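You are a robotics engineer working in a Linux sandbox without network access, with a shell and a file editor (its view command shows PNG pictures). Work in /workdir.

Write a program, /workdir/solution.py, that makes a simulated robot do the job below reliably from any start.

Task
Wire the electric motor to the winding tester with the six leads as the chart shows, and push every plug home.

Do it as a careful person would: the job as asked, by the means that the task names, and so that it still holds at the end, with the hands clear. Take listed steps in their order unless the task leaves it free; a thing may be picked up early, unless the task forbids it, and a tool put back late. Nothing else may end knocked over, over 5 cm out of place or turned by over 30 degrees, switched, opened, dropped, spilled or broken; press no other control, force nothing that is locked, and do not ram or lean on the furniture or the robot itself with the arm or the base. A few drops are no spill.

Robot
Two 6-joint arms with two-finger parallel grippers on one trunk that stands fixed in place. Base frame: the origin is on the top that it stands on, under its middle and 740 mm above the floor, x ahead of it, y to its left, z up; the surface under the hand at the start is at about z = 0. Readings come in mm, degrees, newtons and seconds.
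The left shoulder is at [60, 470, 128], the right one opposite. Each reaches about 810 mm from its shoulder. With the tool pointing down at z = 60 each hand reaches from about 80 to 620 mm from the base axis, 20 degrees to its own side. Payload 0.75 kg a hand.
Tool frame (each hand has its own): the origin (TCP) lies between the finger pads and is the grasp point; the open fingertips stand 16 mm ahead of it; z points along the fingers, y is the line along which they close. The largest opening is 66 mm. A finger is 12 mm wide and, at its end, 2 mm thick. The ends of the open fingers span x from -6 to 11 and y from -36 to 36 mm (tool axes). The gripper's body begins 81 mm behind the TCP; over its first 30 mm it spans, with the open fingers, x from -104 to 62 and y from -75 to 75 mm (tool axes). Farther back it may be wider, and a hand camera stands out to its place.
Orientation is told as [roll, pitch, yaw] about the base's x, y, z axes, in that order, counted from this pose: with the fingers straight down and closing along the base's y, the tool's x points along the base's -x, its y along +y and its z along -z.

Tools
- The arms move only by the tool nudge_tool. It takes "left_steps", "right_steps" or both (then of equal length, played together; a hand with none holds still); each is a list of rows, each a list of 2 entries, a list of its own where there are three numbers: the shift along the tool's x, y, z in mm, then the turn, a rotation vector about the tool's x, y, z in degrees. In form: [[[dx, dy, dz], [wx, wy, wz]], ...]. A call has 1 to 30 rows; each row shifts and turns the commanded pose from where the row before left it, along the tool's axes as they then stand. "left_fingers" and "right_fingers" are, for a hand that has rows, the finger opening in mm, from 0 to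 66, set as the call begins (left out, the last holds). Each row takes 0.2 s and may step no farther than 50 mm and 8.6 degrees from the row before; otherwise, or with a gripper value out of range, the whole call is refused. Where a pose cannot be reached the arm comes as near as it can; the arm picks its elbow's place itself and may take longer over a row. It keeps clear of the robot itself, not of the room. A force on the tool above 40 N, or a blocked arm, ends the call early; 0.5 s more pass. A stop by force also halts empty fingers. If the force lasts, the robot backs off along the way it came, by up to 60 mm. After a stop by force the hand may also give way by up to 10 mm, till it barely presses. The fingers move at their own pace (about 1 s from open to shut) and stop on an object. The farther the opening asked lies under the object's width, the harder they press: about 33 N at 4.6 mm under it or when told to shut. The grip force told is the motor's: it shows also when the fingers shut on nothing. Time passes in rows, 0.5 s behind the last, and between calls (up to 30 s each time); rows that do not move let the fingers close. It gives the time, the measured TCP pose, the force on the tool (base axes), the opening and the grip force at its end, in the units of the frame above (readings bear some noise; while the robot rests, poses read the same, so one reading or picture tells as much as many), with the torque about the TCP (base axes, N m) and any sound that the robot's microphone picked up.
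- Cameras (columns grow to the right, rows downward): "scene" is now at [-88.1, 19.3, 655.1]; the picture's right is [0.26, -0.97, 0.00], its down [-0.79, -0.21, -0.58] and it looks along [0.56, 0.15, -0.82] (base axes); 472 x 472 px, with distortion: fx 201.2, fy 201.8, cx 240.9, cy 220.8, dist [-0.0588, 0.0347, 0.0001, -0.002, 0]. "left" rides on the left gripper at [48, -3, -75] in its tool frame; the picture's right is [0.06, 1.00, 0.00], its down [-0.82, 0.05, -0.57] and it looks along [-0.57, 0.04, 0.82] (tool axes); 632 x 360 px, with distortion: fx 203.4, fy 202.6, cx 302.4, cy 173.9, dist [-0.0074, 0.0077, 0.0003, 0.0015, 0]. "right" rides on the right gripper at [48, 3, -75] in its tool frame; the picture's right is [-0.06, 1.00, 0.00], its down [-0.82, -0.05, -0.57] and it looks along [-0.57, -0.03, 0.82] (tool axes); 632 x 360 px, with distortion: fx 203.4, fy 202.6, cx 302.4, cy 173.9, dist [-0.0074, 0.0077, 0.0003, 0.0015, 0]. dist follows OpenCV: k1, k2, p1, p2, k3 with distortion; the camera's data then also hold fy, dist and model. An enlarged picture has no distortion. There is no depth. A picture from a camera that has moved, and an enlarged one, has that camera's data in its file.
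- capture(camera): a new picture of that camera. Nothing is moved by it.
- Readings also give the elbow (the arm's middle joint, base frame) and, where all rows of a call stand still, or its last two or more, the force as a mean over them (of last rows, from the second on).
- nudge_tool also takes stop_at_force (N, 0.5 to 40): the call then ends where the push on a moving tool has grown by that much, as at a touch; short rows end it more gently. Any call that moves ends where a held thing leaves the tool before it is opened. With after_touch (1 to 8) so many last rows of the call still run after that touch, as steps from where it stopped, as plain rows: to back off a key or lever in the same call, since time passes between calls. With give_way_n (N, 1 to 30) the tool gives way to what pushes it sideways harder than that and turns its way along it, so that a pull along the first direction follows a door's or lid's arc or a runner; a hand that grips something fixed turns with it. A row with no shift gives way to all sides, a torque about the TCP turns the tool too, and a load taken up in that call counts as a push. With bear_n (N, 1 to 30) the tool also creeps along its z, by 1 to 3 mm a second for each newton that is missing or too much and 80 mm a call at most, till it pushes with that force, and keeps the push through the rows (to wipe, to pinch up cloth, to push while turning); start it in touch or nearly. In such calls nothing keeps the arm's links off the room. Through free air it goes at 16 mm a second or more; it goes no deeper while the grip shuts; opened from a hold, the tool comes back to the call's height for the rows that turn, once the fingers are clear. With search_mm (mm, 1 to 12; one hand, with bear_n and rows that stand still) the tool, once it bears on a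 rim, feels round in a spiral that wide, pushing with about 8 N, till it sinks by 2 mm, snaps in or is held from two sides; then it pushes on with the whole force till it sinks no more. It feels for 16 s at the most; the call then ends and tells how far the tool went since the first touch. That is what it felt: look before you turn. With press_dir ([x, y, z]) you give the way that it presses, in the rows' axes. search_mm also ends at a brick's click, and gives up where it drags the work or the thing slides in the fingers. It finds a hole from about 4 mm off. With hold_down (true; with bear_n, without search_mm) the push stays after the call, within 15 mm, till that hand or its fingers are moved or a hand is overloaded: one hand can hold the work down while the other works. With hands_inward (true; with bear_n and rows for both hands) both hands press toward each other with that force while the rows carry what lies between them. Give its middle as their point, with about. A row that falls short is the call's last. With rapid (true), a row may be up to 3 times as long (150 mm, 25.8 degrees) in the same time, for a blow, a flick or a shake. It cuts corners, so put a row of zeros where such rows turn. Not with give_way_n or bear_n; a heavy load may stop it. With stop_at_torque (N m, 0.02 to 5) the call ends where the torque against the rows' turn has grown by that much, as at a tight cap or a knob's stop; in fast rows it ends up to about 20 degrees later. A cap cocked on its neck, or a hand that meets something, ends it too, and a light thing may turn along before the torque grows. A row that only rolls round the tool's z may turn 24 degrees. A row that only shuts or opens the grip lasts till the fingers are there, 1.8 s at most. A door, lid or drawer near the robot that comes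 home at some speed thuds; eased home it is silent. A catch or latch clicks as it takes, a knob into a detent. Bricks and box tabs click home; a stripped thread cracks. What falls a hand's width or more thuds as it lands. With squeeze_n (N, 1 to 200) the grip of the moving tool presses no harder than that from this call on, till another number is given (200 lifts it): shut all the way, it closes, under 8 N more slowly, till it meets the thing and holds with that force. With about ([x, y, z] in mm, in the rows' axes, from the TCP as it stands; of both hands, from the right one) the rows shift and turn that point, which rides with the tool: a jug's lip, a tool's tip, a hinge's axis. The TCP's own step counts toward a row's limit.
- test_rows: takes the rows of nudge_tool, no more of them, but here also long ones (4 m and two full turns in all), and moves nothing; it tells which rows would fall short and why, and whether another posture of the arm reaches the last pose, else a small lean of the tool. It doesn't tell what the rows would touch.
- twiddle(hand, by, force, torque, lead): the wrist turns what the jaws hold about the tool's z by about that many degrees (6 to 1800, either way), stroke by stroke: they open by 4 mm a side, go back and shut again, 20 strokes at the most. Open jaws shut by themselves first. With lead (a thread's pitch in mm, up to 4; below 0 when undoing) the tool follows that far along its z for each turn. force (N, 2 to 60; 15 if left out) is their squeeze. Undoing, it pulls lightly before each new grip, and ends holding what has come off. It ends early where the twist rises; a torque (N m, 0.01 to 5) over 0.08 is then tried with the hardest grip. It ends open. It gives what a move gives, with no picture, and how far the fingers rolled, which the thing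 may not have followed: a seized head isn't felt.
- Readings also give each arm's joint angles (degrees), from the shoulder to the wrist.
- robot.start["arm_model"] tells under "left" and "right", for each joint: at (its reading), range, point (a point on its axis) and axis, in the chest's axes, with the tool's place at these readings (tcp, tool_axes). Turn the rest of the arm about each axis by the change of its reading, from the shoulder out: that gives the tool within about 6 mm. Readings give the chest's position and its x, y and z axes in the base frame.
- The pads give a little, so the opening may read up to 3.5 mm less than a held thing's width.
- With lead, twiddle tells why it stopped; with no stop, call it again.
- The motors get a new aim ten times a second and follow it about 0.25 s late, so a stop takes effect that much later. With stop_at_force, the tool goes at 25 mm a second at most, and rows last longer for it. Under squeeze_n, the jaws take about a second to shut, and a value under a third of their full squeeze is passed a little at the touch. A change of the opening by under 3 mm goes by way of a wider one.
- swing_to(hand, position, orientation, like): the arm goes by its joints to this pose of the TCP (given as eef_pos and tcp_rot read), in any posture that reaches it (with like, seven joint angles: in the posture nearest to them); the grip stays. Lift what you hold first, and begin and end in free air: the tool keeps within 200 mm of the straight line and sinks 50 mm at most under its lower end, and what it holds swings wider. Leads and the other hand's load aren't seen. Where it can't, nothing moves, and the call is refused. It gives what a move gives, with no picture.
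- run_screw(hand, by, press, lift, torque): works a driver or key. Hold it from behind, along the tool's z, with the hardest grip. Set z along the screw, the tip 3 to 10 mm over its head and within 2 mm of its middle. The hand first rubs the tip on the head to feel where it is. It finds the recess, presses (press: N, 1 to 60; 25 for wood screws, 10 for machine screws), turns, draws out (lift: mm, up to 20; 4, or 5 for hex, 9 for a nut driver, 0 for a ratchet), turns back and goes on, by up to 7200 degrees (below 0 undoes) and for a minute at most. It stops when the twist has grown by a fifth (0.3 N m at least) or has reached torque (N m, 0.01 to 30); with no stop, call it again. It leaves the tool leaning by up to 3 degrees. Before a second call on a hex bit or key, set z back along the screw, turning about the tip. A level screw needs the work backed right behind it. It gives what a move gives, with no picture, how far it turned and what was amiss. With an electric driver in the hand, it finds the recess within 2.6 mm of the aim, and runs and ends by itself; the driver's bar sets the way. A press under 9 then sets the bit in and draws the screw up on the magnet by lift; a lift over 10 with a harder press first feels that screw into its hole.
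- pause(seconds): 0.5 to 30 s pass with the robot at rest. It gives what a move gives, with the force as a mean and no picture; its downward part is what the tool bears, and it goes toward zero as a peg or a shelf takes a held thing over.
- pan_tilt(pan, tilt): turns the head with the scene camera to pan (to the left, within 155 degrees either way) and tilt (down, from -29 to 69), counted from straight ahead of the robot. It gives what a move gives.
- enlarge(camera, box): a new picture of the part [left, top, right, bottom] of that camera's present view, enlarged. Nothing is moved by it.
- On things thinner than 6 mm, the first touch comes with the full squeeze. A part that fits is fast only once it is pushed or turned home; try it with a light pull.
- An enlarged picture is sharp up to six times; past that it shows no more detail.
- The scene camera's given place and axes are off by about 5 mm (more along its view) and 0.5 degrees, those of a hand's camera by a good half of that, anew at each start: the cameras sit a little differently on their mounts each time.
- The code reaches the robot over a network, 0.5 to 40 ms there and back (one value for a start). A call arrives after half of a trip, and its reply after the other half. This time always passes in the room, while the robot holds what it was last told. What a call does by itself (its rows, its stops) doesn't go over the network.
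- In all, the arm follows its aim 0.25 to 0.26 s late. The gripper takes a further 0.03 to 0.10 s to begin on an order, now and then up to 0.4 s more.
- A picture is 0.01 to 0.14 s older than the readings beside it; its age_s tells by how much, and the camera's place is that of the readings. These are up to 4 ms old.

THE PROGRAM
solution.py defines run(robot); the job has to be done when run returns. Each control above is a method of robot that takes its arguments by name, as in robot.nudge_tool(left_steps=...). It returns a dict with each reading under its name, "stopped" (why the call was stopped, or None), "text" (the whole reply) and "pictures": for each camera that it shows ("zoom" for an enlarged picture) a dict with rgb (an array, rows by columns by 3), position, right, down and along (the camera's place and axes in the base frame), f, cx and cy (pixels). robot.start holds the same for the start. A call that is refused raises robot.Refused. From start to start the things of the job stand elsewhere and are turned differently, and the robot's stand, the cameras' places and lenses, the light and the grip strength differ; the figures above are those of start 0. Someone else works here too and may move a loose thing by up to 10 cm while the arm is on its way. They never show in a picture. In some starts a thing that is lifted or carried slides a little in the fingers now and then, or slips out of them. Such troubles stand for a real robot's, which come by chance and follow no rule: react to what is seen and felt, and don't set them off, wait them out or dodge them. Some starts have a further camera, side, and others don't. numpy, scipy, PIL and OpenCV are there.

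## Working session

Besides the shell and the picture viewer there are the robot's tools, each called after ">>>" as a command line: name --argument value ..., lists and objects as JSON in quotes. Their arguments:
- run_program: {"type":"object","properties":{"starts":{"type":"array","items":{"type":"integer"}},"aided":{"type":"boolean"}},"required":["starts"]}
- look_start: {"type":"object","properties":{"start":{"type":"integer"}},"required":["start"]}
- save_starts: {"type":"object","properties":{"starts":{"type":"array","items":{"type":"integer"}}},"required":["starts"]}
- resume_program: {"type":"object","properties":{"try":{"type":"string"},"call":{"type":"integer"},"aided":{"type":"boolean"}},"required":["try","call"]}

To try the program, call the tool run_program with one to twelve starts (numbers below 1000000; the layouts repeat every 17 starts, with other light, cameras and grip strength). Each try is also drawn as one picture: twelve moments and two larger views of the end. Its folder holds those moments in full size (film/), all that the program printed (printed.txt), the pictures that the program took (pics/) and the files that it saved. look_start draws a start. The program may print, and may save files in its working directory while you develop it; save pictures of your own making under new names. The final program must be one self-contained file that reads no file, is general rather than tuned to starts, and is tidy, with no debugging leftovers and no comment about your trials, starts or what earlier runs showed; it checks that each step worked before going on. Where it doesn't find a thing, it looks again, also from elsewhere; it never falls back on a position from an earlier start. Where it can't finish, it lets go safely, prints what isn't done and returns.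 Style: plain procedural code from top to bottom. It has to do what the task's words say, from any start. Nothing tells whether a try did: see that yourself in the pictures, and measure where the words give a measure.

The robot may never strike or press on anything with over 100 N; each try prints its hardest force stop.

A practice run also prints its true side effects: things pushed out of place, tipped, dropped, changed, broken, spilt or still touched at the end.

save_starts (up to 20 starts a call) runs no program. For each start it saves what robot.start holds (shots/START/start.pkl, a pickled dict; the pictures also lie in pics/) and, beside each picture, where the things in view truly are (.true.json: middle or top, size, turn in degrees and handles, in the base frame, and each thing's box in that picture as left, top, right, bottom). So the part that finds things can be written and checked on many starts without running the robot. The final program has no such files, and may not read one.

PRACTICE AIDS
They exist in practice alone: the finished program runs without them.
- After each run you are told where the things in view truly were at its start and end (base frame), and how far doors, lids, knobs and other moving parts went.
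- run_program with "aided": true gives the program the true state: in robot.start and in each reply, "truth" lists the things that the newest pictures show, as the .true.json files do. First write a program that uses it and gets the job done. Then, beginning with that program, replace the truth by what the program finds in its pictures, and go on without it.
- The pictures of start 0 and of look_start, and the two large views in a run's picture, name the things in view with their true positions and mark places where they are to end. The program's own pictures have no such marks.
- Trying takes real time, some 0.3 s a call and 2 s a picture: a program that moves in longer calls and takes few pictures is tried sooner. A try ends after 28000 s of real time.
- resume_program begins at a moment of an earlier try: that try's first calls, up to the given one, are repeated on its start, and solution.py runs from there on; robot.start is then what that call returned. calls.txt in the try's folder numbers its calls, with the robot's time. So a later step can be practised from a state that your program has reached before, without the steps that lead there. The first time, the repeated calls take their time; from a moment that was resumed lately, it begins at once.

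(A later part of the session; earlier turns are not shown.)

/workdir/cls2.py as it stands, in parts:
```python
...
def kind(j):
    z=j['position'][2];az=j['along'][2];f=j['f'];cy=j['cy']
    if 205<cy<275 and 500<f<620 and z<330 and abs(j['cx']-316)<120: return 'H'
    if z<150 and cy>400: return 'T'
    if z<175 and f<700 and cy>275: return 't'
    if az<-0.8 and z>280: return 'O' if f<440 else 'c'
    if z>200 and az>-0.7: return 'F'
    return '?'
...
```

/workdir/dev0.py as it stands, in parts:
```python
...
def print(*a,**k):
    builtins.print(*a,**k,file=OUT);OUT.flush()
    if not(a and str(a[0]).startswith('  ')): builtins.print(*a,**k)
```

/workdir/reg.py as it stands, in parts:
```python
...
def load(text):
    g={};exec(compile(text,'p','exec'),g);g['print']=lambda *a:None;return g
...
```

View /workdir/v/a.png

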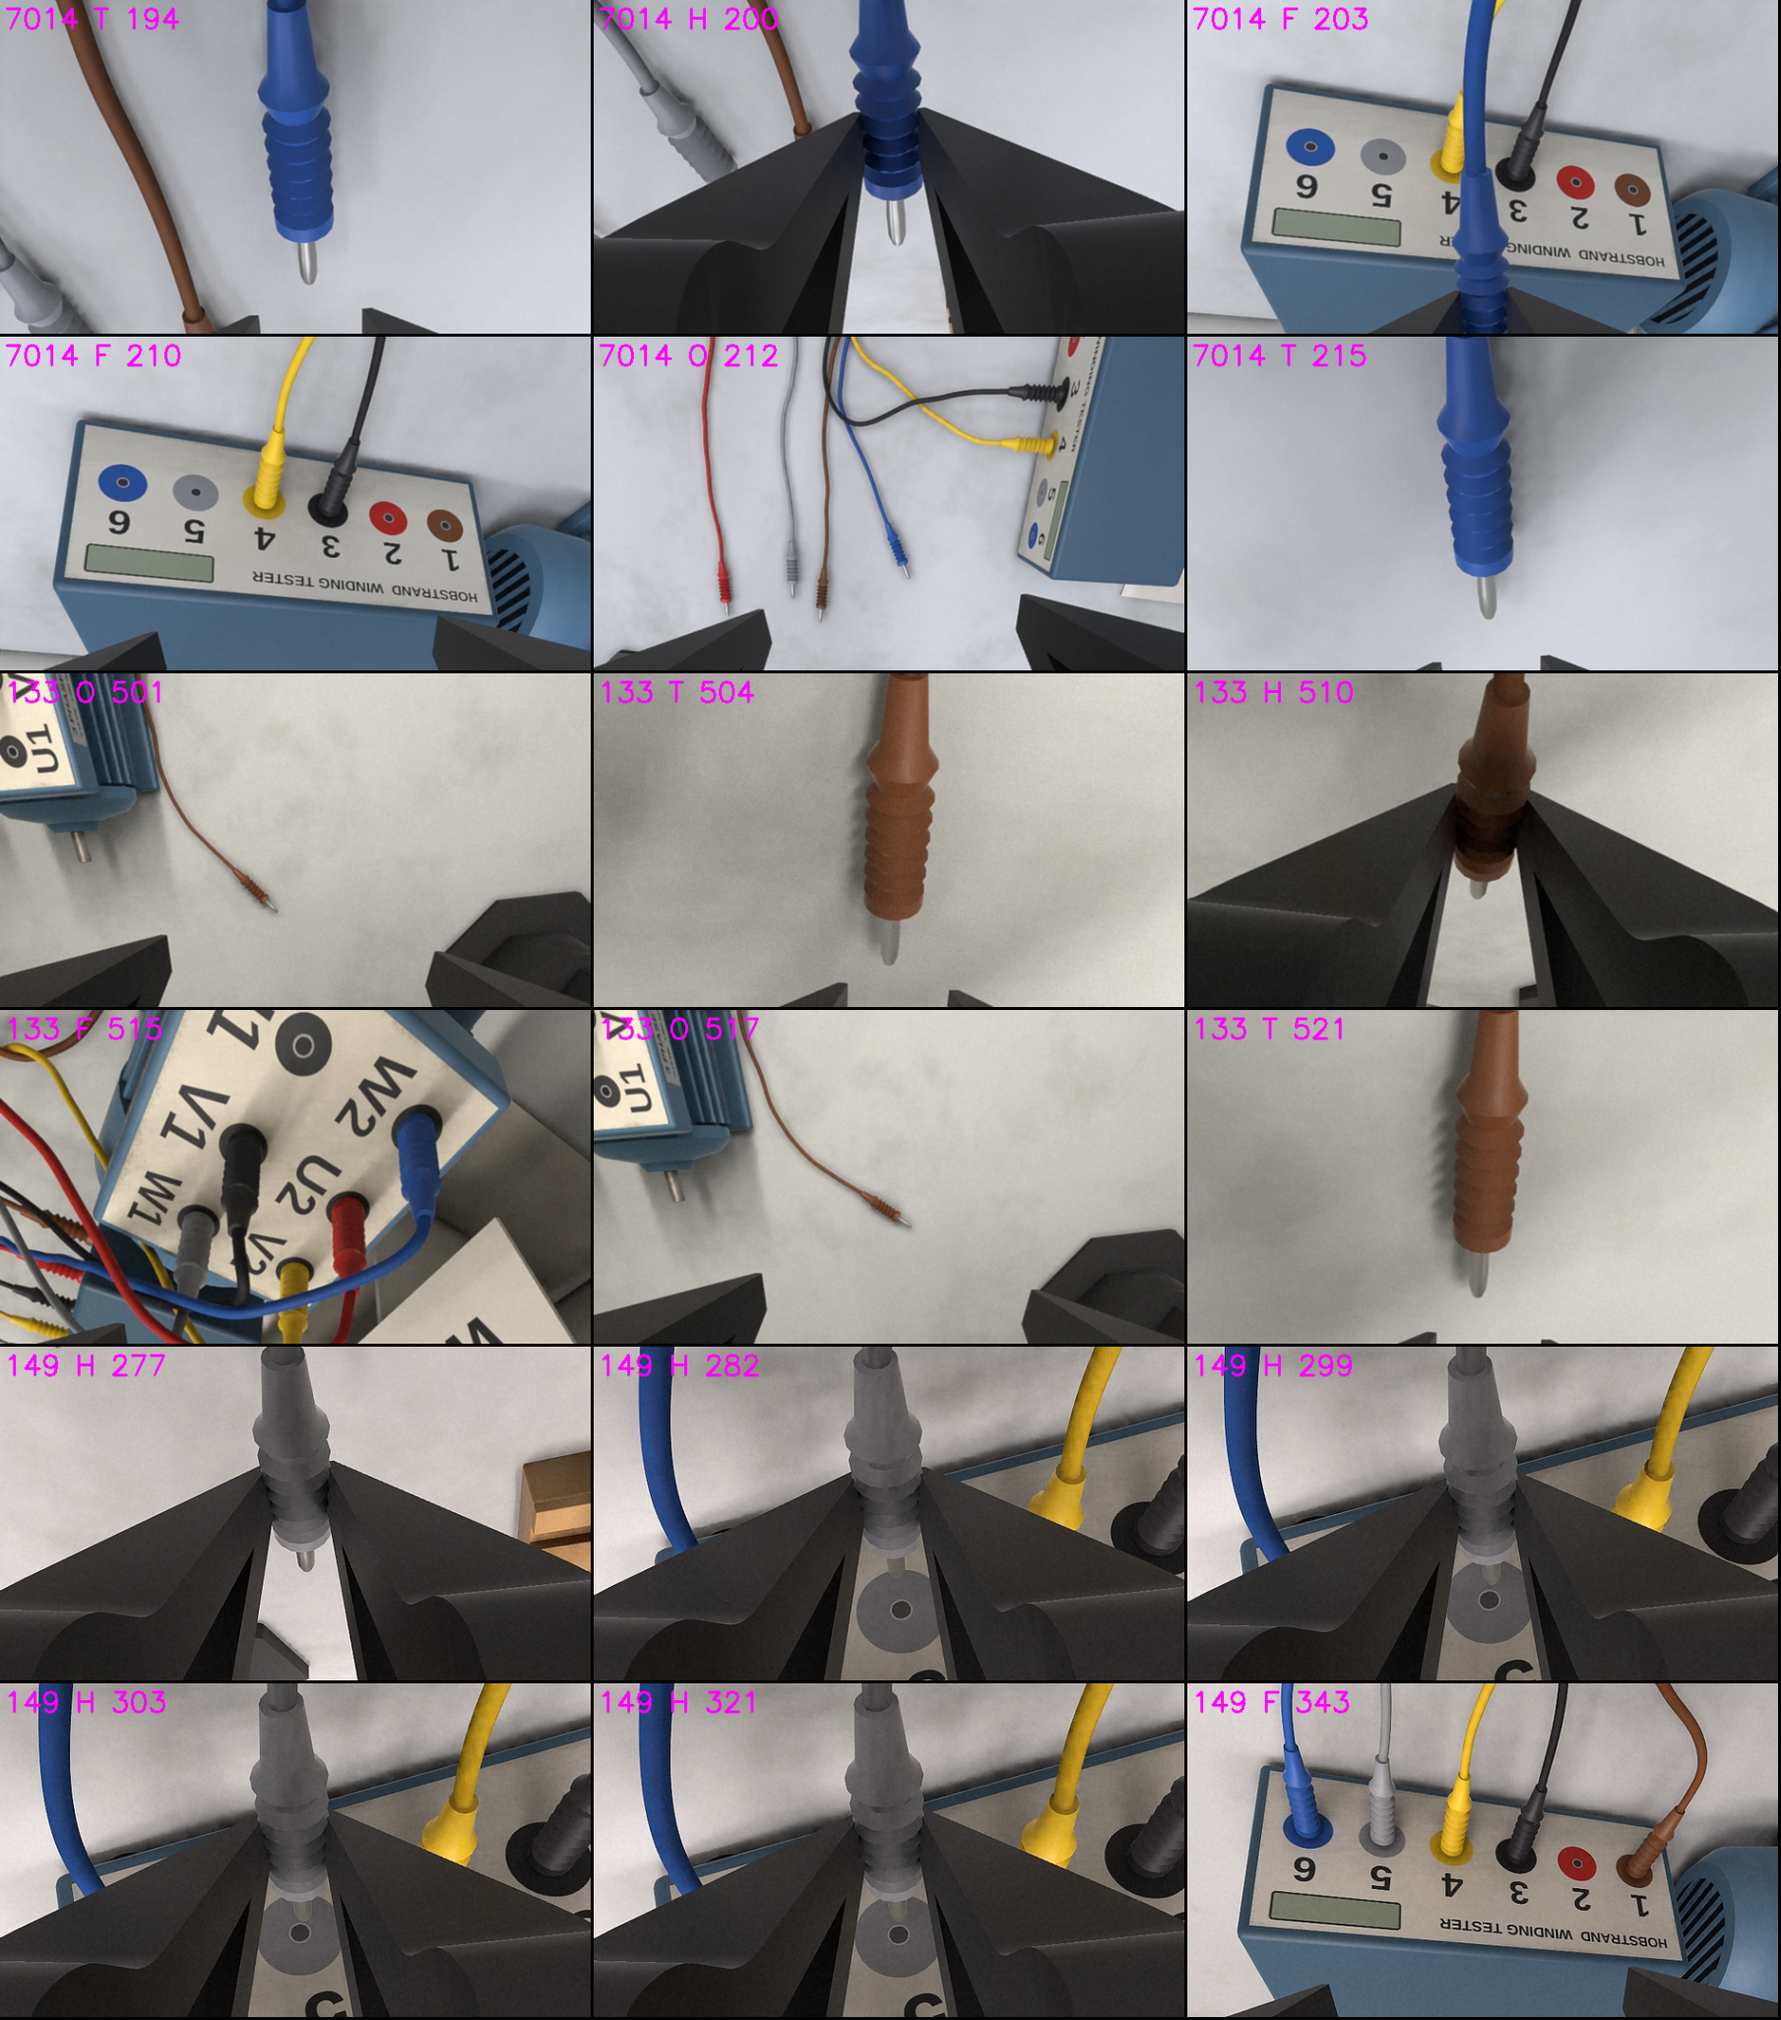

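```bash
cd /workdir && cat > cls3.py <<'EOF'
from cls2 import *
for d in sorted(glob.glob('runs/%s_start*'%sys.argv[1])):
    calls=[l.split() for l in open(d+'/calls.txt')]
    t=[0]+[float(c[1]) for c in calls]
    enl=[i+1 for i,c in enumerate(calls) if c[3]=='enlarge']
    js=sorted(glob.glob(d+'/pics/*_zoom.json'),key=lambda f:int(os.path.basename(f).split('_')[0]))
    assert len(js)==len(enl)
    L=[(kind(json.load(open(f))),n,f) for f,n in zip(js,enl)]
    L=[x for x in L if x[0]!='c'];s=''.join(x[0] for x in L)
    for m in re.finditer('(?=(TO|THFO|THFFO))',s):
        i=m.start();k=len(m.group(1))-1
        a,b=L[i][1],L[i+k][1]
        j=json.load(open(L[i][2]))
        print(d.split('start')[1].rjust(6),m.group(1).ljust(5),os.path.basename(L[i][2])[:3],np.round(j['position']).astype(int),' '.join(('E' if calls[n-1][3]=='enlarge' else '%.1f'%(t[n]-t[n-1])) for n in range(a+1,b+1)))
EOF
python cls3.py 049; grep -H -v "^[tm] [a-z]* 1 \|^All\|^lean" runs/049_start*/printed.txt | head -60; echo; python cls3.py 050; python cls3.py 051
```

```text
   102 TO    361 [440 438 108] 1.4 0.7 1.4 0.7 1.7 1.4 3.4 1.3 1.1 5.6 E
   102 TO    377 [463 459 104] 1.4 1.2 0.7 1.7 1.4 3.3 1.5 1.2 5.9 E
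   102 THFO  391 [359 376 119] 1.4 1.4 1.7 1.5 E 3.5 2.1 1.1 4.3 E 4.5 E
   104 TO    354 [406 440  99] 1.4 1.2 0.7 1.7 1.5 4.1 1.7 1.3 1.1 6.5 E
   107 THFO  401 [172 191 108] 1.4 0.8 0.7 1.4 1.8 1.5 E 3.8 1.7 1.1 5.2 E 4.8 E
   112 TO    364 [388 303 129] 1.5 0.8 0.7 1.5 1.3 1.5 1.4 3.4 1.6 1.3 1.1 6.9 E
   115 TO    358 [479 409 107] 1.4 0.7 1.7 1.2 1.8 1.3 3.6 1.6 1.3 1.2 6.4 E
   117 TO    356 [350 384  74] 1.5 0.8 0.8 0.8 1.2 1.2 1.8 1.6 9.7 2.9 1.9 1.3 1.2 6.5 E
   117 TO    532 [251 252 116] 1.3 0.8 1.2 1.8 1.5 1.4 1.1 2.2 E
   118 TO    163 [ 328 -315  107] 1.6 0.7 0.8 1.5 1.2 1.7 1.3 2.7 1.7 1.3 1.1 6.2 E
   118 TO    422 [268 312 117] 1.4 1.4 1.2 1.5 1.3 3.8 1.6 2.2 1.1 5.9 E
runs/049_start115/printed.txt:m grey 0 18
runs/049_start115/printed.txt:m grey 0 16
runs/049_start115/printed.txt:Not plugged home: grey at the motor

   119 TO    350 [433 440 108] 1.3 0.7 1.4 1.3 1.7 1.3 3.2 1.6 1.3 1.1 6.4 E
   121 TO    229 [ 292 -142  115] 1.3 1.2 1.7 1.5 1.6 1.1 2.2 E
   121 TO    388 [419 450  95] 1.3 0.7 1.4 0.9 1.8 1.3 3.0 1.5 1.3 5.9 E
   121 TO    403 [427 446 102] 1.3 1.4 0.7 1.7 1.4 3.2 1.7 1.3 1.2 6.4 E
   123 TO    052 [ 360 -273  102] 1.5 1.1 0.7 1.7 1.3 2.9 1.7 1.3 1.1 6.4 E
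   123 TO    320 [405 338 105] 1.4 0.7 1.1 0.7 1.7 1.3 4.1 1.7 1.4 1.1 6.1 E
   126 TO    052 [343 -93  97] 1.6 0.7 1.5 1.7 1.3 1.2 2.6 E
   128 TO    238 [ 280 -192  113] 1.4 1.2 1.7 1.5 1.6 1.1 2.3 E
   128 TO    501 [388 261 113] 1.3 1.2 1.7 1.6 1.5 1.1 2.1 E
   129 TO    350 [427 345 104] 1.3 1.6 1.2 1.8 1.3 4.1 1.6 1.5 1.1 6.0 E
   131 TO    046 [ 346 -245  116] 1.5 0.7 1.5 0.7 1.9 1.3 3.0 1.6 1.5 1.1 5.8 E
   133 TO    052 [ 346 -207  116] 1.5 0.7 0.7 1.6 1.2 1.8 1.3 3.2 1.6 1.3 1.1 6.0 E
   133 THFO  504 [407 266 113] 1.3 0.8 1.2 1.7 1.6 E 3.5 1.7 1.1 7.4 E 4.5 E
   134 TO    350 [343 386  76] 1.4 1.1 1.3 1.7 1.5 8.3 3.2 1.5 1.4 1.3 6.4 E
   135 TO    104 [ 330 -317  107] 1.4 0.7 0.7 0.7 1.5 1.3 1.7 1.3 3.3 1.6 1.3 1.2 6.4 E
   135 TO    372 [322 351 100] 1.6 0.8 0.7 1.6 1.3 1.7 1.3 3.3 1.7 2.2 1.1 6.5 E
  1003 TO    235 [276 -66 105] 1.4 0.9 1.6 1.7 1.6 1.5 1.1 2.0 E
  1003 TO    370 [435 453  98] 1.5 0.8 0.7 1.5 1.3 1.7 1.3 3.4 1.5 1.4 1.1 6.4 E
  1003 TO    501 [389 431 107] 1.3 0.8 0.7 0.7 1.4 1.2 1.8 1.3 2.6 1.6 1.4 1.1 6.7 E
 12359 TO    340 [434 453 100] 1.4 1.1 1.3 1.7 1.3 3.8 1.5 1.4 1.1 6.3 E
   149 TO    402 [479 414 109] 1.4 1.2 1.2 1.7 1.3 3.2 1.6 1.3 1.1 6.3 E
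   149 TO    539 [368 337  98] 1.5 0.7 0.7 1.5 1.2 1.7 1.4 3.6 1.5 1.4 1.1 6.4 E
  2008 TO    368 [417 446  95] 1.4 0.7 0.7 1.4 0.8 0.7 1.7 1.3 3.9 1.8 1.3 1.1 6.5 E
  7014 THFFO 194 [ 305 -126  111] 1.5 0.7 1.6 1.7 1.5 E 5.0 E 4.6 1.6 1.3 1.1 4.3 E 4.1 E
  7014 TO    377 [399 311 130] 1.3 0.7 1.2 0.8 1.5 1.3 3.2 1.6 1.3 1.1 6.7 E
 90013 TO    354 [344 384  76] 1.3 1.5 1.3 1.7 1.3 1.1 6.8 E
 90013 TO    367 [302 293 138] 1.3 0.7 1.5 1.2 2.0 1.3 1.1 8.4 1.1 E
 90013 TO    382 [427 389 102] 1.2 0.8 1.2 0.7 1.9 1.5 4.0 1.7 1.3 1.3 6.4 E
```

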